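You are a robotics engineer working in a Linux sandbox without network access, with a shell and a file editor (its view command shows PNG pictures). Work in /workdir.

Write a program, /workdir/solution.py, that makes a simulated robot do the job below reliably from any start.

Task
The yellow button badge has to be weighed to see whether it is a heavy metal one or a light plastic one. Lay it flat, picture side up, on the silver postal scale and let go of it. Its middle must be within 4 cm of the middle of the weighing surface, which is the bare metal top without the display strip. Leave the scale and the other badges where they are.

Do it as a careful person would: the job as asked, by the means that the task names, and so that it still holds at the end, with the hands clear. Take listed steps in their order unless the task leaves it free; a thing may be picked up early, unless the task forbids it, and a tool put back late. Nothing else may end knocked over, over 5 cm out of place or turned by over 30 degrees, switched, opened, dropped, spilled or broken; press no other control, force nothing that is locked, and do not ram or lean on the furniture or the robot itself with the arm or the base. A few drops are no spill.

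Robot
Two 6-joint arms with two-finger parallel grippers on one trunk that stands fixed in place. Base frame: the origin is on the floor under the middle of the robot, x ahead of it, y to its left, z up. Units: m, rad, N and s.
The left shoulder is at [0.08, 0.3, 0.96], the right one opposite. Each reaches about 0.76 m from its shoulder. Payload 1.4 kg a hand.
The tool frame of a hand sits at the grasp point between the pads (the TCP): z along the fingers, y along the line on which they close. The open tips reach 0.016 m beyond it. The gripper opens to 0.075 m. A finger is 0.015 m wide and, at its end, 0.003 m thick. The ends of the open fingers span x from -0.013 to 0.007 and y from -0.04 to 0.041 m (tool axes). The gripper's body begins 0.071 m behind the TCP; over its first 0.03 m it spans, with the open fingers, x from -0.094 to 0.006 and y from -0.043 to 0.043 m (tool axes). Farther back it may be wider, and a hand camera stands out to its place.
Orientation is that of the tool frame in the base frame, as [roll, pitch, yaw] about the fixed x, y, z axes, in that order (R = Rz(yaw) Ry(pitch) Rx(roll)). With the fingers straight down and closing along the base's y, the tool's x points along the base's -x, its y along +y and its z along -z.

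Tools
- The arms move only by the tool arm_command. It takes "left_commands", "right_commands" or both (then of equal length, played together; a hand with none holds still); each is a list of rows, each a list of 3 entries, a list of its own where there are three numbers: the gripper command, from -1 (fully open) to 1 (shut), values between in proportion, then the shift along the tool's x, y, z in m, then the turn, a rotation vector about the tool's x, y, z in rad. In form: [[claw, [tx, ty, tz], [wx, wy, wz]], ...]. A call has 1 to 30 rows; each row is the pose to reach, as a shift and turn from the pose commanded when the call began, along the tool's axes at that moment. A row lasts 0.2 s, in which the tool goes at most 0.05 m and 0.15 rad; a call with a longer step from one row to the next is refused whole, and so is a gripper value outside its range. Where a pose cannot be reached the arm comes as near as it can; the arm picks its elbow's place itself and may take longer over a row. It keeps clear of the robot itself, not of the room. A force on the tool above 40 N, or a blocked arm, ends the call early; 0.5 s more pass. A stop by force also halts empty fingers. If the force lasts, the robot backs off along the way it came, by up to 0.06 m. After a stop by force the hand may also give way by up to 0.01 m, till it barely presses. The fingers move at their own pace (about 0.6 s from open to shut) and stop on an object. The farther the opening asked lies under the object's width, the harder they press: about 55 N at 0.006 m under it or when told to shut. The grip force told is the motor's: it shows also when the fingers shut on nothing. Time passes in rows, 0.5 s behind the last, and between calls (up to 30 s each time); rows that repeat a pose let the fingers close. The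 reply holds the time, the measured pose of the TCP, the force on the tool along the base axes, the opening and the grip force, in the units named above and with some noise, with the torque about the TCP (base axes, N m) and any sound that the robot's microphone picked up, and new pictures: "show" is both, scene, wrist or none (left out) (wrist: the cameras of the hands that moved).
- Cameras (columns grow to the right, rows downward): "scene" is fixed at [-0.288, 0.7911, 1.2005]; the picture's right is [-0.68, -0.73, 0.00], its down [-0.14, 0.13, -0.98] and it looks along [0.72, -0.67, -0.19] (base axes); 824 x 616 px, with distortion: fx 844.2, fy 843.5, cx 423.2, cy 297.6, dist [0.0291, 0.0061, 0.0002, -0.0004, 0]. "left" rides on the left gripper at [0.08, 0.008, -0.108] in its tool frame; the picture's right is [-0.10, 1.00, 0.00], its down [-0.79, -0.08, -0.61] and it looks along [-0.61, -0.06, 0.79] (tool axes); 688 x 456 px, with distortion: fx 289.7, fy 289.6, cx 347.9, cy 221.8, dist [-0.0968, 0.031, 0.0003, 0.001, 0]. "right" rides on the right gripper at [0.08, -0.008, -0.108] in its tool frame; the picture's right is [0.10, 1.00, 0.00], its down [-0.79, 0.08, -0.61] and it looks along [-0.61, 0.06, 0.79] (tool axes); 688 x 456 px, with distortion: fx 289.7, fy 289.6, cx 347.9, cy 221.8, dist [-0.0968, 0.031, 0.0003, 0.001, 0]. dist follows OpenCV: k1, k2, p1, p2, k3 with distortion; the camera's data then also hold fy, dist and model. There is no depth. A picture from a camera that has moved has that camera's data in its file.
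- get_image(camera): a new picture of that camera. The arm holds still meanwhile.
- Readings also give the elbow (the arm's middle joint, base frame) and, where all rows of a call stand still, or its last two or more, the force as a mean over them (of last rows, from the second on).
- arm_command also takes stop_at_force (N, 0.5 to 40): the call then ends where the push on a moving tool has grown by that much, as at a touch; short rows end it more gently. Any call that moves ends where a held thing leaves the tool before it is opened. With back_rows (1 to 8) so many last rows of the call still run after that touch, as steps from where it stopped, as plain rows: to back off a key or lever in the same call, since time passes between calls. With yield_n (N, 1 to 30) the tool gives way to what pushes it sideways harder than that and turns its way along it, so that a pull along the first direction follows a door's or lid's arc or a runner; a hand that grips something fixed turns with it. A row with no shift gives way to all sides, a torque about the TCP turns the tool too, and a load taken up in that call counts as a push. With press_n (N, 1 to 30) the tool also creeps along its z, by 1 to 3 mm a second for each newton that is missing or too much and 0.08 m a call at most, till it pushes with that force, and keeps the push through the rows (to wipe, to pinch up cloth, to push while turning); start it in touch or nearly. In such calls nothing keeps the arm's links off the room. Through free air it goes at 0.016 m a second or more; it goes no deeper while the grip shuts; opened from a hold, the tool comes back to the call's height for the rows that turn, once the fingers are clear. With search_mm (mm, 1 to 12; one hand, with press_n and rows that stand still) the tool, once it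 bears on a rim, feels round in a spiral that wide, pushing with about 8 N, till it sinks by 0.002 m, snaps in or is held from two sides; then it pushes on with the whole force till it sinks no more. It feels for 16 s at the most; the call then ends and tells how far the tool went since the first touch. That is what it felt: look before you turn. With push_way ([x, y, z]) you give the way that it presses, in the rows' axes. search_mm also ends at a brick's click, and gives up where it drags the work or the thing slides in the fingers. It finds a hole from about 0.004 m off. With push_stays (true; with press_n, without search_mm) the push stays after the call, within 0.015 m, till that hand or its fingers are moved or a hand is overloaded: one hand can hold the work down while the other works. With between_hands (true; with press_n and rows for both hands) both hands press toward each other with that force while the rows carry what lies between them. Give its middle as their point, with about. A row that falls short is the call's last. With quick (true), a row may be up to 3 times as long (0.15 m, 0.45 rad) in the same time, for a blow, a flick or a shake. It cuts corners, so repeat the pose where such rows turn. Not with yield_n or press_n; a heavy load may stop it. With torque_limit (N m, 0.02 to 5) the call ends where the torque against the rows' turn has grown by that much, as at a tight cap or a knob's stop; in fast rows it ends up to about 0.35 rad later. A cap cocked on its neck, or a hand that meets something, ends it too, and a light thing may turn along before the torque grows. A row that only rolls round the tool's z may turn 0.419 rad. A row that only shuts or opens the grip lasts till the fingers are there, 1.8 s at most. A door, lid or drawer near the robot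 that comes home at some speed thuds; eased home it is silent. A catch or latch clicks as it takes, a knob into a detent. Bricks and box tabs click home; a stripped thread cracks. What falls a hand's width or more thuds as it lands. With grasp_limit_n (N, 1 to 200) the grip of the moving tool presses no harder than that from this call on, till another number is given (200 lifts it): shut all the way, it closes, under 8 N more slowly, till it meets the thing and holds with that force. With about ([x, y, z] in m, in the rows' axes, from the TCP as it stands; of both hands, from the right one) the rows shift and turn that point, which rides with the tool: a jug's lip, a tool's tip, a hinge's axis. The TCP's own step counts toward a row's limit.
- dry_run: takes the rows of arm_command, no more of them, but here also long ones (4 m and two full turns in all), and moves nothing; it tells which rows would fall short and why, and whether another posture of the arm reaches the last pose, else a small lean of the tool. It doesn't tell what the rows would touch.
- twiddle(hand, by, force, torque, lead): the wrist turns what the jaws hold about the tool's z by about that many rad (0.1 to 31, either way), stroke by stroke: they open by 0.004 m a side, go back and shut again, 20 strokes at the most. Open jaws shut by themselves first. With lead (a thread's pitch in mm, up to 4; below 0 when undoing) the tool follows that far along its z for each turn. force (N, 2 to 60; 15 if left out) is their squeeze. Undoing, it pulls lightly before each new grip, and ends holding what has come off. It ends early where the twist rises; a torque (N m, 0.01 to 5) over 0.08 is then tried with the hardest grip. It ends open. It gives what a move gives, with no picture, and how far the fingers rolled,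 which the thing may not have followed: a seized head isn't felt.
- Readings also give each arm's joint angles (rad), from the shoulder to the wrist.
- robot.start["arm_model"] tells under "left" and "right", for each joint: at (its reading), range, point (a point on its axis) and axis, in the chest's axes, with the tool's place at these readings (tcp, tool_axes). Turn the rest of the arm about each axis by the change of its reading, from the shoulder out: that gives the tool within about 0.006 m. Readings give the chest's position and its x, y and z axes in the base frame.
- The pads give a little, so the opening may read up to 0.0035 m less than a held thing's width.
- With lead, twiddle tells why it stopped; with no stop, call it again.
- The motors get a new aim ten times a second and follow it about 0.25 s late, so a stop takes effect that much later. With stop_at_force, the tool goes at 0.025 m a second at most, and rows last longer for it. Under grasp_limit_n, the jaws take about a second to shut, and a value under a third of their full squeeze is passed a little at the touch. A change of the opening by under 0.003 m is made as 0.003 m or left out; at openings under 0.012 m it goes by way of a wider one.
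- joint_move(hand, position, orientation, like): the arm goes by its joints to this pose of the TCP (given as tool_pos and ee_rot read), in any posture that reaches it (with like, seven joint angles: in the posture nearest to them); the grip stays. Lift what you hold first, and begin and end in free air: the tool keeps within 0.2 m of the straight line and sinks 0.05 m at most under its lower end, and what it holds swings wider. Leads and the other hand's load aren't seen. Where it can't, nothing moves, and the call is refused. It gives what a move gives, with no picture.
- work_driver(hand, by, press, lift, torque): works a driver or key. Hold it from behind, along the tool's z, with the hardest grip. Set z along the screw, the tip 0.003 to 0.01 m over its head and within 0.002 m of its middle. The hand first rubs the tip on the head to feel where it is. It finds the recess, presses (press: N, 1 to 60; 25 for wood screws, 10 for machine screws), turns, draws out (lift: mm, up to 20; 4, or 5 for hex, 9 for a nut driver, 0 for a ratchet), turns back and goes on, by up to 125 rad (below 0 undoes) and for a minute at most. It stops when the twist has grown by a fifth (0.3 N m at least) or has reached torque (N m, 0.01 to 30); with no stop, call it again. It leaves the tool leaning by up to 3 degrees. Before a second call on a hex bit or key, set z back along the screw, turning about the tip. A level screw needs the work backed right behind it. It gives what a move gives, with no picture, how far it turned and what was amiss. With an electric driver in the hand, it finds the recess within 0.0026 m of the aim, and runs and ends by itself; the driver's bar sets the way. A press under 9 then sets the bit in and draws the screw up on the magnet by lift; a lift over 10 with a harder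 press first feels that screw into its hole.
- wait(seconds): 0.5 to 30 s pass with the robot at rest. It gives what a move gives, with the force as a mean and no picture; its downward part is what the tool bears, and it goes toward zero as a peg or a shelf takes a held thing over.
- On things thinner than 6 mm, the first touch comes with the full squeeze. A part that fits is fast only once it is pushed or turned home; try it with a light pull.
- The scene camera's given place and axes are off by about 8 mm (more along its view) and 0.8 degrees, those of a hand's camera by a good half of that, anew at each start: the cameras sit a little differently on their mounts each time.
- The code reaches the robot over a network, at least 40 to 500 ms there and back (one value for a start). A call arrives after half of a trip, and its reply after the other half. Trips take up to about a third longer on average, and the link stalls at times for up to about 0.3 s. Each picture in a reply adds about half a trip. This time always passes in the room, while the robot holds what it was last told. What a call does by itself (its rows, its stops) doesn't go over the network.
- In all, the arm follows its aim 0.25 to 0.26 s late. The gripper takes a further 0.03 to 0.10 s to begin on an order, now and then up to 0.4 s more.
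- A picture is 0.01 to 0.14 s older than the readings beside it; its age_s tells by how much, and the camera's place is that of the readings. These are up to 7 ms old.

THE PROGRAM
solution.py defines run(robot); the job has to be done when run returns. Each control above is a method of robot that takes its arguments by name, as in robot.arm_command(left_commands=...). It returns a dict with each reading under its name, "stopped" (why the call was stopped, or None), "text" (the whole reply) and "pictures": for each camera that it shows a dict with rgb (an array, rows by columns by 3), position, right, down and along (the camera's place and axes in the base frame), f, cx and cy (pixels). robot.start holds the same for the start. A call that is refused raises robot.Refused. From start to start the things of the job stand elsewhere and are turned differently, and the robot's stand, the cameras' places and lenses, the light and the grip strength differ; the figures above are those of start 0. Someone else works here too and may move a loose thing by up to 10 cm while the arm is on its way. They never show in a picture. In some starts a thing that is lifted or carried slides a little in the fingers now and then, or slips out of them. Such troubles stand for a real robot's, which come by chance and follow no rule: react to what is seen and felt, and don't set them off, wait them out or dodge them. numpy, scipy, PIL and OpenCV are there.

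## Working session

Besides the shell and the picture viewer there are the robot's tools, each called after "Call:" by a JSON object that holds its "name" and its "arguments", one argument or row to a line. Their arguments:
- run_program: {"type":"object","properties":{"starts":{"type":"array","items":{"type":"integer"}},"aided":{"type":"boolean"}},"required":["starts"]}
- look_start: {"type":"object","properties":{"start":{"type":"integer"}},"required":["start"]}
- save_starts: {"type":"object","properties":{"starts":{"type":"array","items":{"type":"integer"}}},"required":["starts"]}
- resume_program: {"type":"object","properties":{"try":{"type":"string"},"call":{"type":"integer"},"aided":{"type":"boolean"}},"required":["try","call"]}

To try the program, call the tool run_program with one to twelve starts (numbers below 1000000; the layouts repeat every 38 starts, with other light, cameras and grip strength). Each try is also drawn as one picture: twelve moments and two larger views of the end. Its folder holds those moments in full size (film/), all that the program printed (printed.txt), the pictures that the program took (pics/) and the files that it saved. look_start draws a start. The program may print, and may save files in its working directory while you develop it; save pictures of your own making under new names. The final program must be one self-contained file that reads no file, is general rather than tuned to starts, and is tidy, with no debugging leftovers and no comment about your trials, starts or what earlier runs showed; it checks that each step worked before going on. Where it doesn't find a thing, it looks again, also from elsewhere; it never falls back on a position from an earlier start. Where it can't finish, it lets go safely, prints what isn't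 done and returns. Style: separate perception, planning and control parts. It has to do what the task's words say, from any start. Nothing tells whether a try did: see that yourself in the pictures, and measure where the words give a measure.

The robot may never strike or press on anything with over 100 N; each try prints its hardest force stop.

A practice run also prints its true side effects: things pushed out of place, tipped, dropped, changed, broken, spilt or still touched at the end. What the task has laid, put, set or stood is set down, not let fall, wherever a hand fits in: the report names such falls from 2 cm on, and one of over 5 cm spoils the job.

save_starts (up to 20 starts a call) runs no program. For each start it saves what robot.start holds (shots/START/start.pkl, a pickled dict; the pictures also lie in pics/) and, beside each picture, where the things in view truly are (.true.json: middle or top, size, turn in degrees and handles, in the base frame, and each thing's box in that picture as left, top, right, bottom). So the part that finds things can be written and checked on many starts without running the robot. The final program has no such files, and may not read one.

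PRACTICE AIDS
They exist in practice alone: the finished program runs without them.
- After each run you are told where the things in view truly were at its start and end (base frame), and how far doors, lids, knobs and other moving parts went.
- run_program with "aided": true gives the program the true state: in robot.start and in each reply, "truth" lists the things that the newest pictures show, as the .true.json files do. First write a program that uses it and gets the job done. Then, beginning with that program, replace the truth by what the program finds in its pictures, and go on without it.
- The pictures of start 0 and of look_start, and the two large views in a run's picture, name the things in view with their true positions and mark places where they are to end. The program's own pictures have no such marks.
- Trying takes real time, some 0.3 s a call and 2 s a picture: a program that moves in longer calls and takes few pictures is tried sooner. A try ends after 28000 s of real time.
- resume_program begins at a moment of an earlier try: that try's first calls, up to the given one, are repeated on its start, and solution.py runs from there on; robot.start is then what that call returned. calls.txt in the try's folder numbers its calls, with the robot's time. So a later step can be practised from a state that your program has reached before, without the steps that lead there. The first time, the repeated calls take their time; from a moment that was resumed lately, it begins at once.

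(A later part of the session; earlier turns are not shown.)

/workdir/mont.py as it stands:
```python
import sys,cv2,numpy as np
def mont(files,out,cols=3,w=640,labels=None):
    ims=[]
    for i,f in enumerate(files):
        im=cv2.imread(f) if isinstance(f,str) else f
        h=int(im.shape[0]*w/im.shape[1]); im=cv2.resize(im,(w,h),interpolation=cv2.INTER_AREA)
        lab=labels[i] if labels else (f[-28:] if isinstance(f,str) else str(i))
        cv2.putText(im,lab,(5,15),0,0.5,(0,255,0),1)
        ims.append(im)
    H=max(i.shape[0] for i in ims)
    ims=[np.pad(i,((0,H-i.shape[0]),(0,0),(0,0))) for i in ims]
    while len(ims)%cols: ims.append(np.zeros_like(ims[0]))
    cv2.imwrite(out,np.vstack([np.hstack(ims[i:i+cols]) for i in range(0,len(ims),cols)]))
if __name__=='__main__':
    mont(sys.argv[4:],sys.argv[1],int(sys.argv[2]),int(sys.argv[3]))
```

```bash
cd /workdir && cat src/f_control.py src/g_job.py src/z_dev.py; cat dev.py
```

```text
# ---------------------------------------------------------------------------
# Control
# ---------------------------------------------------------------------------

GRIP_FORCE = 22.0
TOUCH_FORCE = 2.0
DRAG_FORCE = 3.0
PAD_BELOW_TIP = 0.002


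class Setback(Exception):
    """A step did not work out, so the job has to look afresh."""


class Hand:
    """One arm, moved in true poses.

    Every call goes by the way from the measured pose to the goal, so that
    calling again takes up the sag and slack of the soft joints.
    """

    def __init__(self, robot, side):
        self.robot, self.side, self.reply = robot, side, robot.start
        self.eye = HandEye(side, robot.start)
        self.arm = ArmModel(robot.start, self.eye)
        self.opening = FULL_OPENING

    @property
    def pose(self):
        return self.eye.true_pose(tool_reading(self.reply, self.side))

    @property
    def holds_badge(self):
        return self.opening == 0 and abs(self.reply[self.side + "_grip_width"] - 2 * BADGE_RADIUS) < 0.009

    def _send(self, poses, **options):
        read, claw = tool_reading(self.reply, self.side), 1 - 2 * self.opening / FULL_OPENING
        rows = [[claw, ((aim.place - read.place) @ read.axes).tolist(), turn_vector(read.axes.T @ aim.axes).tolist()]
                for aim in map(self.eye.read_pose, poses)]
        try:
            self.reply = self.robot.arm_command(**{self.side + "_commands": rows}, **options)
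        except self.robot.Refused as refusal:
            raise Setback(f"a move was refused: {refusal}") from None
        if self.reply["stopped"]:
            raise Setback(self.reply["stopped"])

    def move(self, goal, step=0.01, within=0.02, tries=3, free_air=False):
        """Go straight to a pose, again if need be; tells whether the fingertips got there."""
        for _ in range(tries):
            poses = line(self.pose, goal, step)[:28]
            poses = [self.arm.eased(pose) for pose in poses] if free_air else poses
            poses = [part for a, b in zip([self.pose] + poses, poses) for part in line(a, b, 0.035, 0.12)][:29]
            self._send(poses + poses[-1:])
            if length(self.pose.tip - goal.tip) < within:
                return True
        return False

    def travel(self, goal, height):
        """Rise to a safe height, if not there yet, and go to a pose in free air."""
        rise = height - self.pose.tip[2]
        if rise > 0.02 and not self.move(self.pose.shifted(rise * UP), 0.015, free_air=True):
            raise Setback("the hand cannot rise")
        if not self.move(goal, 0.03, within=0.025, free_air=True):
            raise Setback("the hand does not get where it was sent")

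    def set_opening(self, opening):
        self.opening = opening
        self._send([self.pose] * 3, grasp_limit_n=GRIP_FORCE)

    def press(self, force, poses):
        """Run through poses while bearing down on what lies under the fingertips."""
        down = -UP @ tool_reading(self.reply, self.side).axes
        self._send(poses, press_n=force, push_way=down.tolist())

    def touch_down(self, expected):
        """Sink till the hand bears on something, which must be at about this height."""
        for _ in range(3):
            before = self.pose.tip[2]
            self.press(TOUCH_FORCE, [self.pose] * 10)
            if before - self.pose.tip[2] < 0.02:
                break
        debug("touch", 1e3 * (self.pose.tip[2] - expected), self.reply[self.side + "_force"])
        return abs(self.pose.tip[2] - expected) < 0.011

    def picture(self):
        self._send([self.pose], show="wrist")
        self.eye.calibrate_seat(self.reply)
        return self.reply

    def look(self):
        return self.eye.view(self.picture())


class Approach:
    """Brings a hand down to the badge, steered by its own camera."""

    def __init__(self, hand, bench, pose):
        self.hand, self.bench = hand, bench
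        self.foot, self.offset, self.axes = bench.badge, pose.tip - bench.badge, pose.axes
        self.height = bench.badge[2], 0.005
        self.sightings = []

    def aim(self, above):
        return at_tip(self.foot + self.offset + above * UP, self.axes)

    def check_badge(self):
        """Look, and correct the badge's place; if it was moved, the plan no longer holds."""
        sighting = sight_near(self.hand.look(), self.foot, 0.008 if self.sightings else 0.016)
        if sighting is None:
            raise Setback("the badge is not where it was")
        self.sightings.append(sighting)
        self.foot = triangulate(self.sightings, *self.height)
        debug("sight", 1e3 * (self.foot - self.bench.badge), "miss", 1e3 * length(sighting.miss(self.foot)))

    def hover(self, opening):
        hand, safe = self.hand, self.bench.top + TRAVEL_HEIGHT
        back = -0.03 * unit(flat(self.axes[:, 2]))
        hand.travel(self.aim(safe - self.foot[2]).shifted(back), safe)
        self.check_badge()
        hand.set_opening(opening)
        hand.move(self.aim(safe - self.foot[2] - 0.015), within=0.008, free_air=True)
        hand.move(self.aim(0.045), within=0.006, free_air=True)
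        self.check_badge()

    def land(self, above):
        """From just over the badge, sink till the fingertips touch."""
        hand = self.hand
        hand.move(self.aim(above + 0.01), 0.005, within=0.004)
        self.check_badge()
        if not hand.move(self.aim(above), 0.003, within=0.002, tries=4) and \
                length(flat(hand.pose.tip - self.aim(0).tip)) > 0.005:
            raise Setback("the hand does not settle over the badge")
        debug("before touch", 1e3 * (hand.pose.tip - self.aim(0).tip))
        if not hand.touch_down(self.aim(PAD_BELOW_TIP).tip[2]):
            raise Setback("the fingers came down on something else")


def pick_up(hand, bench, grasp):
    """Take the badge by its rim; returns how far the hand's heights lie above the map's."""
    approach = Approach(hand, bench, grasp)
    approach.hover(GRASP_OPENING)
    for _ in range(3):
        approach.land(0.009)
        approach.height = hand.pose.tip[2] - PAD_BELOW_TIP, 0.001
        approach.check_badge()
        off = flat(approach.foot - hand.pose.tip)
        debug("off", 1e3 * off @ hand_axes(np.arctan2(*grasp.axes[1::-1, 2]), 0) * [-1, 1, 0])
        if length(off) < 0.005:
            break
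        hand.move(hand.pose.shifted(0.02 * UP), within=0.008)
    else:
        raise Setback("the fingers do not come down beside the badge")
    lift = hand.pose.tip[2] - grasp.tip[2]
    hand.set_opening(0.0)
    debug("width", hand.reply[hand.side + "_grip_width"] * 1e3)
    if not hand.holds_badge:
        raise Setback("the fingers missed the badge")
    return lift


def carry_along(hand, corners):
    """Lift the badge to the first corner's height and follow the corners in short, checked legs."""
    if not hand.move(hand.pose.shifted((corners[0].tip[2] - hand.pose.tip[2]) * UP), 0.005, within=0.006, tries=4):
        debug("lift short", 1e3 * (hand.pose.tip - corners[0].tip))
    for pose in (pose for a, b in zip(corners, corners[1:]) for pose in line(a, b, 0.045, 0.3)):
        hand.move(pose, within=0.008, tries=2)
        debug("leg", round(1e3 * (hand.pose.tip - pose.tip)[2]), end="")
        if not hand.holds_badge:
            raise Setback("the badge slipped from the fingers")
        if hand.pose.tip[2] < pose.tip[2] - 0.008 or length(flat(hand.pose.tip - pose.tip)) > 0.012:
            raise Setback("the hand strayed from its path")


def set_down(hand, release):
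    """Lower the badge till it bears on what is under it, and only then let go."""
    hand.move(release.shifted(0.007 * UP), 0.004, within=0.005)
    if not hand.touch_down(release.tip[2]):
        debug("odd height")
    hand.set_opening(GRASP_OPENING + 0.004)


def carry_out(hand, bench, carry):
    lift = pick_up(hand, bench, carry.grasp) * UP
    carry_along(hand, [corner.shifted(lift) for corner in carry.path])
    set_down(hand, carry.release.shifted(lift))


def drag_out(hand, bench, drag):
    approach = Approach(hand, bench, drag.press)
    approach.hover(0.0)
    approach.land(0.006)
    hand.press(DRAG_FORCE, line(hand.pose, hand.pose.shifted(drag.way), 0.006)[:30])


# ---------------------------------------------------------------------------
# The job
# ---------------------------------------------------------------------------

ROUNDS = 10
WELL_ON_PAN = 0.03
# Lookouts: distance of the fingertips from the arm's base, their height over the shoulder and the
# hand's lean; then, for the left arm and mirrored for the right, bearings from the base and headings.
LOOKOUTS = [(0.30, 0.14, 28, [(25, 10), (-30, -30), (0, -12)]),
            (0.40, 0.14, 32, [(15, -15), (-35, -10), (-10, -35)]),
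            (0.36, 0.08, 20, [(25, 0), (-35, -35), (-5, 10)])]


class Job:
    def __init__(self, robot):
        self.hands = {side: Hand(robot, side) for side in SIDES}
        self.top = None
        self.safe_height = max(hand.pose.tip[2] for hand in self.hands.values()) + TRAVEL_HEIGHT

    def lookouts(self, hand, plan):
        distance, height, lean, ways = plan
        arm, mirror = hand.arm, DEG if hand.side == "left" else -DEG
        return [at_tip(arm.base + distance * bearing(mirror * angle) + (arm.shoulder[1] + height) * UP,
                       hand_axes(mirror * heading, lean * DEG)) for angle, heading in ways]

    def withdraw(self):
        """Take both hands up and back, open, out of the cameras' way."""
        for hand in self.hands.values():
            hand.travel(self.lookouts(hand, LOOKOUTS[0])[-1], self.safe_height)
            if hand.opening < FULL_OPENING:
                hand.set_opening(FULL_OPENING)

    def survey(self):
        """Map the bench, from further lookouts if the first don't show badge and scale."""
        self.withdraw()
        views = []
        for plan in LOOKOUTS:
            for hand in self.hands.values():
                replies = []
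                for pose in self.lookouts(hand, plan):
                    hand.travel(pose, self.safe_height)
                    replies.append(hand.picture())
                views += [hand.eye.view(reply) for reply in replies]
            bench = map_bench(views, self.top)
            if bench is not None:
                self.top, self.safe_height = bench.top, bench.top + TRAVEL_HEIGHT
                return bench
        return None

    def work(self):
        """Move the badge till a survey shows it on the pan; returns what is left undone, if anything."""
        for _ in range(ROUNDS):
            bench = self.survey()
            if bench is None:
                return "the yellow badge or the scale was not found"
            debug("\nbadge", 1e3 * bench.badge, "pan", 1e3 * bench.pan)
            if length(flat(bench.badge - bench.pan)) < WELL_ON_PAN:
                return None
            move = Planner(bench, {side: hand.arm for side, hand in self.hands.items()}).next_move()
            if move is None:
                return "no hand can get at the yellow badge"
            hand = self.hands[move.side]
            debug(describe(move, {side: hand.arm for side, hand in self.hands.items()}))
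            try:
                (carry_out if isinstance(move, Carry) else drag_out)(hand, bench, move)
            except Setback as setback:
                print(f"Looking again: {setback}")
                if hand.holds_badge:
                    set_down(hand, at_tip(flat(hand.pose.tip) + bench.surface(hand.pose.tip) * UP, hand.pose.axes))
        return "the yellow badge could not be brought onto the pan"


def run(robot):
    try:
        undone = Job(robot).work()
    except Setback as setback:
        undone = str(setback)
    print(f"Not done: {undone}." if undone else "Done: the yellow badge lies on the scale.")


import pickle as _pk
np.set_printoptions(precision=1,suppress=True,linewidth=170)
_OUT=[]; _LOG=[]
def debug(*a,end='\n'):
    _OUT.append(' '.join(f'{x:.2f}' if isinstance(x,(float,np.floating)) else str(x) for x in a)+(end or ' '))
def describe(m,arms):
    def st(p):
        a=p.axes[:,2]; h=np.arctan2(a[1],a[0])-arms[m.side].heading_to(p.tip); l=np.arccos(-a[2]); r=np.arcsin(p.axes[2,1]/np.sin(l))
        return f"({p.tip[0]:.3f},{p.tip[1]:.3f}) r{length(flat(p.tip)-arms[m.side].base):.3f} aside {h/DEG:.0f} lean {l/DEG:.0f} roll {r/DEG:.0f} spare {1e3*arms[m.side].spare_reach(p):.0f}"
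    if isinstance(m,Carry): return f"CARRY {m.side} {m.merit:.2f} {st(m.grasp)} -> {st(m.release)} corners {len(m.path)}"
    return f"DRAG {m.side} {m.merit:.2f} {st(m.press)} way {1e3*m.way}"
_print=print
def print(*a): debug(*a); _print(str(a[0])[:60])
class _Rob:
    def __init__(s,r): s.r=r; s.start=r.start; s.Refused=r.Refused; _LOG.append(r.start)
    def arm_command(s,**k):
        o=s.r.arm_command(**k); o['args']=k; o['at']=len(_OUT); _LOG.append(o)
        if 'out of reach' in o['text']: debug(f'[short#{len(_LOG)-1}]',end='')
        if o['stopped']: debug(f'[stop#{len(_LOG)-1}]',end='')
        if 'show' in k: debug(f'#{len(_LOG)-1}',end='')
        for l in o['text'].split('\n'):
            if 'sound' in l or 'thud' in l or 'click' in l: debug('[',l,']')
        return o
_run=run
def run(robot):
    try: _run(_Rob(robot))
    finally:
        open('dbg.txt','w').write(''.join(_OUT)); _pk.dump(_LOG,open('log.pkl','wb'))
import glob,pickle,numpy as np,cv2
from mont import mont
np.set_printoptions(precision=2,suppress=True,linewidth=170)
for _f in sorted(glob.glob('/workdir/src/[a-y]_*.py')): exec(compile(open(_f).read(),_f,'exec'))
S4=[0,1,2,4,6,7,8,9,14,19,25,27]
def load(d): return pickle.load(open(f'/workdir/runs/{d}/log.pkl','rb'))
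def truth(o):
    T={}
    for t in o['truth']:
        if t['name']=='button badge' and t['centre'][0]>0.84 and t['centre'][2]>0.8855: continue
        T.setdefault(t['name'],t)
    return T
def views4(s):
    L=load(f'004_start{s}'); eye={h:HandEye(h,L[0]) for h in SIDES}; V=[]
    R=[(h,o) for o in L[1:] for h in SIDES if h in o.get('pictures',{})]
    for h,o in R[:5]: eye[h].calibrate_seat(o)
    for h,o in R: v=eye[h].view(o); v.reply=o; v.side=h; V.append(v)
    return V,eye
def bgr(im,g=0.75): return (255*(im[...,::-1]/255.)**g).astype(np.uint8)
def debug(*a): print(*[f'{x:.2f}' if isinstance(x,(float,np.floating)) else x for x in a],end=' ')
def hmap(B):
    im=cv2.applyColorMap(np.uint8(np.clip(B.heights/0.1,0,1)**.6*255),cv2.COLORMAP_JET); im[B.bare_around>0]=(60,90,120); im[B.bare_around>0.05]=(80,130,170)
    P=map_points(B.top); im[B.from_scale(P)<0]=(200,200,200); im[length(flat(P-B.badge))<.019]=(0,255,255); im[length(flat(P-B.pan))<.008]=(0,150,0)
    return im[::-1,::-1].copy()
def describe(m,arms):
    if m is None: return 'NONE'
    def st(p):
        a=p.axes[:,2]; h=np.arctan2(a[1],a[0])-arms[m.side].heading_to(p.tip); l=np.arccos(-a[2]); r=np.arcsin(p.axes[2,1]/np.sin(l))
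        return f"({p.tip[0]:.3f},{p.tip[1]:.3f}) r{length(flat(p.tip)-arms[m.side].base):.3f} aside {h/DEG:.0f} lean {l/DEG:.0f} roll {r/DEG:.0f} spare {1e3*arms[m.side].spare_reach(p):.0f}"
    if isinstance(m,Carry): return f"CARRY {m.side} {m.merit:.2f} {st(m.grasp)} -> {st(m.release)} corners {len(m.path)}"
    return f"DRAG {m.side} {m.merit:.2f} {st(m.press)} way {m.way}"
def calls(run,lo,hi):
    L=load(run)
    for i in range(lo,min(hi,len(L))):
        o=L[i]; k=o['args']; h='left' if 'left_commands' in k else 'right'; p=tool_reading(o,h); rows=k[h+'_commands']
        print(i,h[0],f"t{o['time']:.1f} n{len(rows)} c{rows[-1][0]:.1f} d",1e3*tool_reading(L[i-1],h).axes@rows[-1][1],'tip',1e3*p.tip,'F',o[h+'_force'],'w',o[h+'_grip_width'],*[f'{a}={k[a]}' for a in k if a in('press_n','show')],(o['stopped'] or '')[:60],*[l[:150] for l in o['text'].split('\n') if not l.startswith(('left_','right_','time','chest','picture','Picture')) and 'joints allow' not in l and l and 'truth' not in l and '.png' not in l])
    return L
def pics(run,idx,out='tmp/a.png',cols=3,w=600,crop=None):
    L=load(run); ims=[]
    for i in idx:
        for c,p in L[i]['pictures'].items():
            im=bgr(p['rgb']); im=im if crop is None else im[crop[1]:crop[3],crop[0]:crop[2]]; ims.append(im[::-1,::-1].copy())
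    mont(ims,out,cols,w,labels=[str(i) for i in idx]*3)
def replay(run,upto=None):
    """views with the eye state as in the run"""
    L=load(run); eye={h:HandEye(h,L[0]) for h in SIDES}; V={}; pend=[]
    I=[i for i in range(1,len(L)) if 'show' in L[i]['args'] and (upto is None or i<=upto)]
    for n,i in enumerate(I):
        h='left' if 'left_commands' in L[i]['args'] else 'right'
        eye[h].calibrate_seat(L[i]); pend.append((h,i))
        if n<6 and n%3!=2: continue
        for h,j in pend: V[j]=eye[h].view(L[j]); V[j].reply=L[j]; V[j].side=h
        pend=[]
    return L,V,eye
```

```bash
cd /workdir && cat exp4.py; ls runs; for d in runs/006* runs/007* runs/008*; do echo == $d; cat $d/dbg.txt; done
```

```text
def _truth(o): return np.array([t for t in o['truth'] if t['name']=='button badge' and t['centre'][0]<0.82][0]['centre'])
def _run(robot):
    job=Job(robot); bench=job.survey(); hand=job.hands['left']; b0=_truth(hand.reply); off=bench.badge-b0
    for name,lean,roll,opening,ahead,sink in [('top',60,55,0,0,.002),('top',50,0,0,0,.002),('top',55,35,0,0,.002),('top',60,-55,0,0,.002),('hook',60,55,0,0.027,0.001)]:
        hand.travel(job.lookouts(hand,LOOKOUTS[0])[-1],job.safe_height); b=_truth(hand.picture()); bench.badge=b+off
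        rad=hand.arm.heading_to(b); R=turn(-rad*UP)
        press=at_tip(bench.badge+BADGE_HEIGHT*UP+ahead*bearing(rad),hand_axes(rad,lean*DEG,roll*DEG))
        try:
            ap=Approach(hand,bench,press); ap.hover(opening); ap.land=None
            hand.move(ap.aim(0.02),0.005,within=0.004); ap.check_badge()
            def show(t): debug(t,1e3*R@(hand.pose.tip-ap.foot),round(np.arccos(-hand.pose.axes[2,2])/DEG,1),hand.reply['left_force'][2],end='')
            stall=0
            for i in range(14):
                z=hand.pose.tip[2]
                hand.move(at_tip(flat(ap.aim(0).tip)+(z-0.003)*UP,ap.axes),tries=1); show('d')
                stall=stall+1 if z-hand.pose.tip[2]<0.0008 and z<ap.foot[2]+0.014 else 0
                if stall==2: break
            debug()
            st=hand.pose.tip
            for i in range(1,7):
                hand.move(at_tip(st-min(i,5)*0.007*bearing(rad)-sink*UP,ap.axes),0.004,tries=1); show('p')
            debug(); hand.picture()
        except Setback as e: debug(str(e))
        hand.travel(job.lookouts(hand,LOOKOUTS[0])[-1],job.safe_height)
        debug('RESULT',name,lean,roll,1e3*R@(_truth(hand.picture())-b))
003_start3
004_start0
004_start1
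004_start14
004_start19
004_start2
004_start25
004_start27
004_start4
004_start6
004_start7
004_start8
004_start9
005_start19
005_start8
006_start1
006_start19
006_start27
007_start6
008_start27
== runs/006_start1
#6 #8 #10 #12 #14 #16 scale 0.86
stamp [0.7] 1.00

badge [497.8 186.6 877.2] pan [ 550.  -116.   895.2]
CARRY left 1.42 (0.498,0.187) r0.452 aside 0 lean 48 roll 0 spare 182 -> (0.550,-0.116) r0.643 aside 0 lean 48 roll 0 spare 19 corners 2
#18 sight [-0.6 -1.  -0.7] miss 0.06
#23 sight [ 1.3 -1.5 -2.4] miss 0.11
#25 sight [ 1.7 -1.6 -2.7] miss 0.06
before touch [-0.2 -0.3  9.1]
touch -1.21 [-1.1, 0.6, 5.5]
#28 sight [ 3.2 -2.6 -3.7] miss 1.03
off [ 1.3 -0.3  0. ]
width 36.90
leg 0 leg 1 leg -1 leg 0 leg 3 leg 0 leg 0 touch 3.99 [3.5, -3.3, 4.0]
#49 #51 #53 #55 #57 #59 scale 0.88
stamp [0.7] 1.00

badge [ 555.6 -120.1  895.2] pan [ 550.  -120.   895.2]
Done: the yellow badge lies on the scale.
== runs/006_start19
#6 #8 #10 #12 #14 #16 scale 0.88
stamp [0.6 0.6] 1.00

badge [484.4 309.7 875.2] pan [554.   88.  893.2]
CARRY left 1.79 (0.484,0.310) r0.425 aside 0 lean 30 roll 0 spare 125 -> (0.554,0.088) r0.538 aside 0 lean 30 roll 0 spare 41 corners 2
#18 sight [-0.6 -1.7  2.1] miss 0.15
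#23 sight [-1.6 -2.1  2.9] miss 0.28
#25 sight [-1.5 -2.   2.6] miss 0.37
before touch [0.1 0.9 9.2]
touch -0.16 [-1.2, 0.7, 4.9]
#28 sight [-1.5 -1.8  2.4] miss 0.69
off [-0.3 -0.2  0. ]
width 36.10
leg 7 leg 1 leg 1 leg 0 leg 0 leg 0 touch 1.92 [6.0, -3.2, 4.1]
#46 #48 #50 #52 #54 #56 scale 0.87
stamp [0.6] 1.00

badge [557.7  89.9 893.2] pan [554.   88.  893.2]
Done: the yellow badge lies on the scale.
== runs/006_start27
#6 #8 #10 #12 #14 #16 scale 0.85
stamp [0.5] 0.80

badge [734.8 187.  884.3] pan [598.  -28.  902.3]
DRAG left 1.84 (0.735,0.187) r0.684 aside -0 lean 51 roll 35 spare 17 way [-54.8  -7.    0. ]
#18 sight [ 7.1 -9.8  2.3] miss 0.18
#22 sight [ 5.8 -9.6  4.3] miss 0.62
#24 sight [ 5.3 -9.3  5.3] miss 0.74
before touch [-1.4  0.2 12.8]
touch 1.12 [12.5, -2.6, 3.8]
#37 #39 #41 #43 #45 #47 scale 0.85
stamp [0.4 0.2] 0.66

badge [736.6 186.5 884.3] pan [598.  -32.  902.3]
DRAG left 1.81 (0.737,0.187) r0.686 aside 0 lean 54 roll 35 spare 26 way [-56.6  -6.5   0. ]
#49 sight [ 5.  -8.7  2.6] miss 0.20
#53 sight [ 3.7 -8.9  4.5] miss 0.75
#57 sight [ 2.1 -8.   6.4] miss 0.97
before touch [ 0.   0.5 10.5]
touch 0.34 [4.8, -1.6, 3.2]
#70 #72 #74 #76 #78 #80 scale 0.86
stamp [0.4 0.2] 0.52

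badge [735.2 186.3 884.3] pan [598.  -32.  902.3]
DRAG left 1.70 (0.735,0.186) r0.685 aside 20 lean 57 roll 55 spare 16 way [-55.2  -6.3   0. ]
#82 sight [ 3.1 -8.4  4.8] miss 0.34
#86 sight [ 2.6 -6.8  5.9] miss 0.88
#90 Looking again: the badge is not where it was
#96 #98 #100 #102 #104 #106 scale 0.85
stamp [0.5] 0.76

badge [735.1 186.2 884.3] pan [598.  -32.  902.3]
DRAG left 1.84 (0.735,0.186) r0.685 aside -0 lean 51 roll 35 spare 17 way [-55.1  -6.2   0. ]
#108 sight [ 6.8 -9.4  1.9] miss 0.14
#113 sight [ 5.2 -9.1  4.3] miss 0.70
#115 sight [ 5.1 -8.6  4.9] miss 0.76
before touch [ 2.5 -0.8  4.2]
touch 1.28 [7.4, -2.1, 2.8]
#128 #130 #132 #134 #136 #138 scale 0.84
stamp [0.6 0.3] 0.99

badge [736.3 186.8 884.3] pan [598.  -28.  902.3]
DRAG left 1.89 (0.736,0.187) r0.686 aside -0 lean 54 roll 35 spare 27 way [-56.3  -6.8   0. ]
#140 sight [ 5.8 -9.5  2.8] miss 0.22
#145 sight [ 4.2 -9.2  5.5] miss 0.86
#149 sight [ 4.3 -8.8  5.7] miss 0.70
before touch [-0.6  0.2  7.5]
touch 0.43 [-3.5, 1.1, 3.4]
#160 #162 #164 #166 #168 #170 scale 0.86
stamp [0.6] 1.00

badge [735.7 186.2 884.3] pan [602.  -32.  902.3]
DRAG left 1.98 (0.736,0.186) r0.685 aside 0 lean 51 roll 35 spare 16 way [-55.7  -6.2   0. ]
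#172 sight [ 7.2 -8.8  3. ] miss 0.22
#177 sight [ 6.  -8.5  4.4] miss 0.37
#179 sight [ 5.7 -7.7  5.5] miss 1.12
before touch [ 1.3 -0.7  3.5]
touch 0.76 [7.1, -2.7, 2.8]
#193 #195 #197 #199 #201 #203 scale 0.85
stamp [0.4 0.2] 0.60

badge [736.5 186.1 884.3] pan [602.  -32.  902.3]
DRAG left 1.81 (0.737,0.186) r0.686 aside 0 lean 51 roll 35 spare 15 way [-56.5  -6.1   0. ]
#205 sight [ 5.9 -8.9  3.1] miss 0.24
#209 sight [ 4.9 -8.8  4.4] miss 0.46
#211 sight [ 4.8 -8.6  4.9] miss 0.54
before touch [-1.7 -0.2  4.1]
touch 1.21 [9.2, -2.0, 4.1]
#225 #227 #229 #231 #233 #235 scale 0.85
stamp [0.5 0.2] 0.97

badge [734.5 186.5 884.3] pan [598.  -28.  902.3]
DRAG left 1.98 (0.735,0.186) r0.684 aside 0 lean 51 roll 35 spare 17 way [-54.5  -6.5   0. ]
#237 sight [ 8.4 -9.2  2.7] miss 0.21
#242 sight [ 6.7 -9.4  4.6] miss 0.77
#246 sight [ 6.  -7.9  6.6] miss 2.12
before touch [ 2.7 -0.   2.5]
touch -0.35 [7.6, -1.8, 2.8]
#259 #261 #263 #265 #267 #269 scale 0.85
stamp [0.6 0.6] 1.00

badge [737.9 186.7 884.3] pan [598.  -28.  902.3]
DRAG left 1.85 (0.738,0.187) r0.687 aside -0 lean 54 roll 35 spare 25 way [-57.9  -6.7   0. ]
#271 sight [ 4.7 -9.5  2.2] miss 0.17
#275 sight [ 2.7 -9.   5.5] miss 0.95
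#278 sight [ 3.3 -9.   5.1] miss 0.48
before touch [0.2 0.7 6.5]
touch 1.26 [6.3, -2.3, 3.5]
#291 #293 #295 #297 #299 #301 scale 0.85
stamp [0.5 0.5] 0.99

badge [736.7 186.3 884.3] pan [598.  -32.  902.3]
DRAG left 1.89 (0.737,0.186) r0.686 aside 0 lean 54 roll 35 spare 26 way [-56.7  -6.3   0. ]
#303 sight [ 6.5 -9.6  1.8] miss 0.14
#308 sight [ 5.1 -8.6  4.4] miss 0.67
#312 sight [ 4.7 -8.9  4.7] miss 0.78
before touch [-0.6 -0.1  4.4]
touch 1.26 [9.7, -1.9, 4.3]
Not done: the yellow badge could not be brought onto the pan.
== runs/007_start6
#6 #8 #10 #12 #14 #16 scale 0.70
stamp [0.5 0.3] 0.99
#18 #20 sight [ 1.  -2.7  3.7] miss 0.30
#24 sight [-2.4 -2.2  7.4] miss 0.67
#28 sight [-4.3 -1.5  9.5] miss 1.04
before touch [ 0.1 -0.8  8.7]
touch 0.31 [-1.7, 0.7, 2.4]
at [ 6.7 -2.2  8.3]
end [ 3.9 -1.8  7.8]
#34 #38 RESULT top 45 0 0 -1 [0. 0. 0.]
#40 #42 sight [ 0.5 -2.7  2.9] miss 0.22
#47 sight [-1.8 -1.9  6.9] miss 0.90
[short#48] [short#49] [short#50] #51 sight [-2.5 -1.7  9.2] miss 2.26
[short#52] [short#53] [short#54] [short#55] before touch [-4.5  0.8  4.9]
touch -0.57 [7.5, -1.7, 3.9]
at [-2.3  0.   7.4]
[short#57] end [ 3.6 -1.   8.4]
#58 #61 RESULT top 30 0 0.01 1 [12. -2.  0.]
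#63 #65 sight [ 2.2 -4.   4.6] miss 0.36
#69 sight [-1.  -3.7  7.6] miss 0.77
#71 sight [-2.4 -3.2  8.9] miss 0.66
before touch [-0.7  1.7  5.8]
touch 1.73 [-0.6, 0.2, 3.0]
at [ 6.5 -1.6  9.7]
end [ 2.  -1.3  9.1]
#78 #82 RESULT top 50 15 0 -1 [0. 0. 0.]
#84 #86 sight [ 0.8 -5.9  4.4] miss 0.33
#91 sight [-2.1 -4.9  7.4] miss 0.73
#93 sight [-1.7 -5.1  7.3] miss 0.31
before touch [-0.7 -0.   7.6]
touch 4.81 [-2.6, 0.6, 4.2]
at [ 8.3 -2.2 12.8]
end [36.6 -9.3 12.7]
#97 #101 RESULT top 50 55 0 1 [27. -7.  0.]
#103 #105 sight [ 2.1 -3.3  4.1] miss 0.32
#109 sight [-1.1 -1.2  8.4] miss 1.10
#113 sight [-2.7 -0.2 10.2] miss 1.30
before touch [-0.1 -0.2  8.6]
touch 0.96 [6.6, -2.0, 3.8]
at [12.6 -2.9  9. ]
end [29.9 -6.7  1.1]
#117 #121 RESULT top 45 0 0 1 [ 1. -1.  0.]
#123 #125 sight [-0.6 -5.9  5.8] miss 0.38
#129 sight [-2.9 -3.7  8.8] miss 0.16
#131 sight [-3.8 -3.1 10.1] miss 0.74
before touch [-0.   0.1  7.7]
touch -2.13 [-3.1, 0.8, 2.8]
at [27.7 -6.3  5.9]
end [20.5 -5.4  7.1]
#135 #139 RESULT hook 60 55 0 -1 [-17.   6.   0.]
#141 #143 the badge is not where it was
#145 RESULT hook 50 0 0.01 -1 [0. 0. 0.]
== runs/008_start27
#6 #8 #10 #12 #14 #16 scale 0.85
stamp [0.6] 0.99
#18 #20 sight [  6.2 -11.5   2.6] miss 0.20
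#24 sight [  4.6 -11.    4.9] miss 0.64
#26 sight [  4.2 -10.7   5.7] miss 0.67
d [-0.4 -0.2 22.2] 60.00 2.60 d [-0.4 -0.2 18.7] 60.10 2.10 d [-0.5 -0.2 12.8] 59.70 1.10 d [ 1.   1.  12.4] 60.20 1.40 d [ 1.1  0.1 11.7] 60.50 1.00 
p [ 0.9 -0.1 11.9] 62.00 1.50 p [-11.3   0.5  11.7] 60.50 -0.20 p [-20.7   1.   11.2] 59.90 0.10 p [-27.8   0.4   5.3] 59.20 1.60 p [-35.8   0.3   5.4] 59.40 -0.40 p [-36.2   0.2   5.5] 59.40 -0.60 
#38 #41 RESULT top 60 55 [-2.  -0.3  0. ]
#43 #45 the badge is not where it was
#47 RESULT top 50 0 [0. 0. 0.]
#49 #51 sight [ 5.9 -7.5  3.6] miss 0.29
#58 sight [ 4.8 -7.7  5.4] miss 0.75
#60 sight [ 4.  -7.9  6.1] miss 0.92
d [ 1.2 -0.4 10.5] 54.80 1.80 d [ 0.6 -0.4 10.3] 55.20 1.00 d [ 2.2 -0.  10.3] 55.90 0.50 
p [-2.5  1.3  9.9] 55.60 -0.60 p [-12.7   0.8   9.6] 55.10 0.30 p [-18.1   0.4   9.3] 54.60 1.40 p [-27.6   0.3   3.8] 54.60 0.50 p [-34.1  -0.1   3.8] 54.30 -0.10 p [-34.8   0.1   4.2] 54.40 -0.30 
#70 #73 RESULT top 55 35 [1.  0.2 0. ]
#75 #77 sight [ 2.6 -7.5  1.5] miss 0.12
#82 sight [ 2.6 -7.4  1.8] miss 0.20
#84 sight [ 2.3 -7.3  2.1] miss 0.25
d [-0.4  0.2 22.6] 59.90 2.10 d [ 0.3 -0.1 19.4] 60.20 1.30 d [-0.  -0.7 14.6] 60.10 0.90 d [ 0.4 -0.1 14.5] 60.30 1.60 d [ 1.1 -0.7 14.4] 60.50 3.40 d [ 1.   0.2 14.1] 60.70 2.20 d [ 1.   0.  13.9] 60.70 1.50 d [ 0.8  0.2 13.6] 60.40 1.80 d [ 0.   0.2 12.7] 60.00 2.00 d [ 0.2 -0.2 12.4] 60.00 4.10 d [ 1.3  0.3 12.5] 60.30 4.10 
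p [ 1.8 -0.5 14.3] 62.40 3.20 p [-13.3  -1.4  10.4] 59.90 3.30 p [-20.   -1.8  10.8] 59.70 3.70 p [-30.2  -2.4   2.1] 58.70 2.10 p [-34.3  -0.3   2.8] 59.00 0.40 p [-37.    1.3   3.3] 58.70 -0.20 
#102 #106 RESULT top 60 -55 [0. 0. 0.]
#108 #110 sight [  5.  -10.2   4.8] miss 0.30
#114 sight [  2.8 -10.    7. ] miss 0.85
#118 sight [ 2.5 -9.7  8. ] miss 0.78
d [27.8 -0.5 24.6] 60.20 -0.30 d [28.  -0.4 24.2] 60.30 -0.20 d [26.4 -0.1 18.2] 60.00 -1.30 d [26.5 -0.1 18.3] 60.00 -0.80 d [27.1 -0.1 19.1] 60.30 -0.30 d [27.8  0.4 21.3] 60.40 -0.70 d [27.4  1.2 22.2] 60.50 -1.10 d [28.1  0.2 22.5] 60.60 0.80 d [27.3  0.2 20.9] 60.20 0.40 d [27.2 -0.5 19.9] 60.10 1.20 d [26.3  0.1 15.2] 59.60 1.40 d [27.  -0.3 14.8] 59.90 2.90 d [27.2 -0.7 12.7] 60.00 2.50 d [28.1  1.  13. ] 60.50 2.90 
p [25.8  0.9 14.3] 61.50 2.30 p [14.8  1.4 11.2] 60.30 1.60 p [ 6.2  1.2 10.1] 59.20 1.30 p [ 0.4  1.1 11.3] 59.90 1.70 p [-7.3  1.4 10.7] 59.60 1.10 p [-7.5  1.1 11.4] 60.00 1.70 
#139 #143 RESULT hook 60 55 [-1.  -0.2  0. ]
```

```bash
cd /workdir && cat t19.py; cat t18.py; ls shots | head -50; cat shots/0/pics/*scene.true.json | head -80
```

```text
from dev import *
import time,dev
dev.debug=lambda *a:None
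for s in S4:
    L=load(f'004_start{s}'); V,eye=views4(s); V=V[:5]; T=truth(V[3].reply)
    B=map_bench(V,None); t0=time.time()
    arms={h:ArmModel(L[0],eye[h]) for h in SIDES}
    m=Planner(B,arms).next_move()
    print(s,describe(m,arms),f'{time.time()-t0:.1f}s')
    if s==4:
        B.badge=np.array([.748,-.019,B.top]); print(describe(Planner(B,arms).next_move(),arms),f'{time.time()-t0:.1f}s')
a=arms['left']
for z in (1.08,1.10,1.12):
  for r in (.28,.30,.32): print(z,r,[round(1e3*a.spare_reach(at_tip(a.base+[r,0,z],hand_axes(0,l*DEG)))) for l in (22,25,28,31)])
from dev import *
import time
ims=[]
for s in S4:
    V,eye=views4(s); V=V[:5]; T=truth(V[3].reply); t0=time.time(); print(s,end=' ')
    B=map_bench(V,None)
    print(1e3*(B.pan-T['postal scale pan']['top']),1e3*(B.stamp[0].place-T['rubber stamp']['centre'])[:2],np.degrees(turn_vector(B.stamp[0].axes))[2],f'{time.time()-t0:.1f}')
    ims.append(hmap(B))
mont(ims,'tmp/a.png',4,450)
0
1
10
11
12
13
14
15
16
17
18
19
2
20
21
22
23
24
25
26
27
3
4
5
6
7
8
9
{"time_s": 0.0, "things": [{"name": "button badge", "centre": [0.696, 0.239, 0.883], "size": [0.038, 0.038, 0.006], "yaw": 49.0, "tilt": 0, "foot_top_z": [0.88, 0.886], "box": [221, 354, 250, 365]}, {"name": "postal scale pan", "top": [0.602, -0.01, 0.898], "size": [0.146, 0.14], "yaw": 90.0}, {"name": "badge blank", "centre": [0.6, 0.37, 0.883], "size": [0.038, 0.038, 0.006], "yaw": 100.0, "tilt": 0, "foot_top_z": [0.88, 0.886], "box": [160, 391, 195, 405]}, {"name": "badge blank", "centre": [0.6, 0.425, 0.883], "size": [0.038, 0.038, 0.006], "yaw": 50.0, "tilt": 0, "foot_top_z": [0.88, 0.886], "box": [113, 402, 149, 417]}, {"name": "badge blank", "centre": [0.6, 0.48, 0.883], "size": [0.038, 0.038, 0.006], "yaw": 0.0, "tilt": 0, "foot_top_z": [0.88, 0.886],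 "box": [61, 413, 99, 430]}, {"name": "rubber stamp", "centre": [0.67, 0.31, 0.919], "size": [0.062, 0.032, 0.078], "yaw": -90.0, "tilt": 0, "foot_top_z": [0.88, 0.958], "handles": [[0.67, 0.31, 0.941]], "box": [168, 317, 223, 384]}, {"name": "postal scale", "centre": [0.62, -0.01, 0.889], "size": [0.17, 0.22, 0.018], "yaw": 90.0, "tilt": 0, "foot_top_z": [0.88, 0.898], "box": [327, 308, 495, 359]}, {"name": "postal scale tare button", "centre": [0.706, 0.045, 0.899], "handles": [[0.706, 0.045, 0.901]], "moves": "slides", "axis": [0.0, 0.0, -1.0], "now": -0.0, "shut_open": [0.0, 0.002]}, {"name": "band shirt", "centre": [0.821, -0.425, 0.885], "corners": [[0.977, -0.287, 0.895], [0.662, -0.287, 0.896], [0.667, -0.56, 0.885], [0.974, -0.565, 0.89]], "top_z": 0.905, "own_corners": [[0.703, -0.285, 0.882], [0.932, -0.284, 0.882], [0.773, -0.371, 0.883], [0.868, -0.371, 0.885]], "lies_open": 0.33, "box": [397, 259, 594, 302]}, {"name": "open disc mailer", "centre": [0.64, -0.67, 0.888], "size": [0.16, 0.16, 0.016], "yaw": -90.0, "tilt": 0, "foot_top_z": [0.88, 0.896], "box": [596, 264, 712, 287]}]}
```

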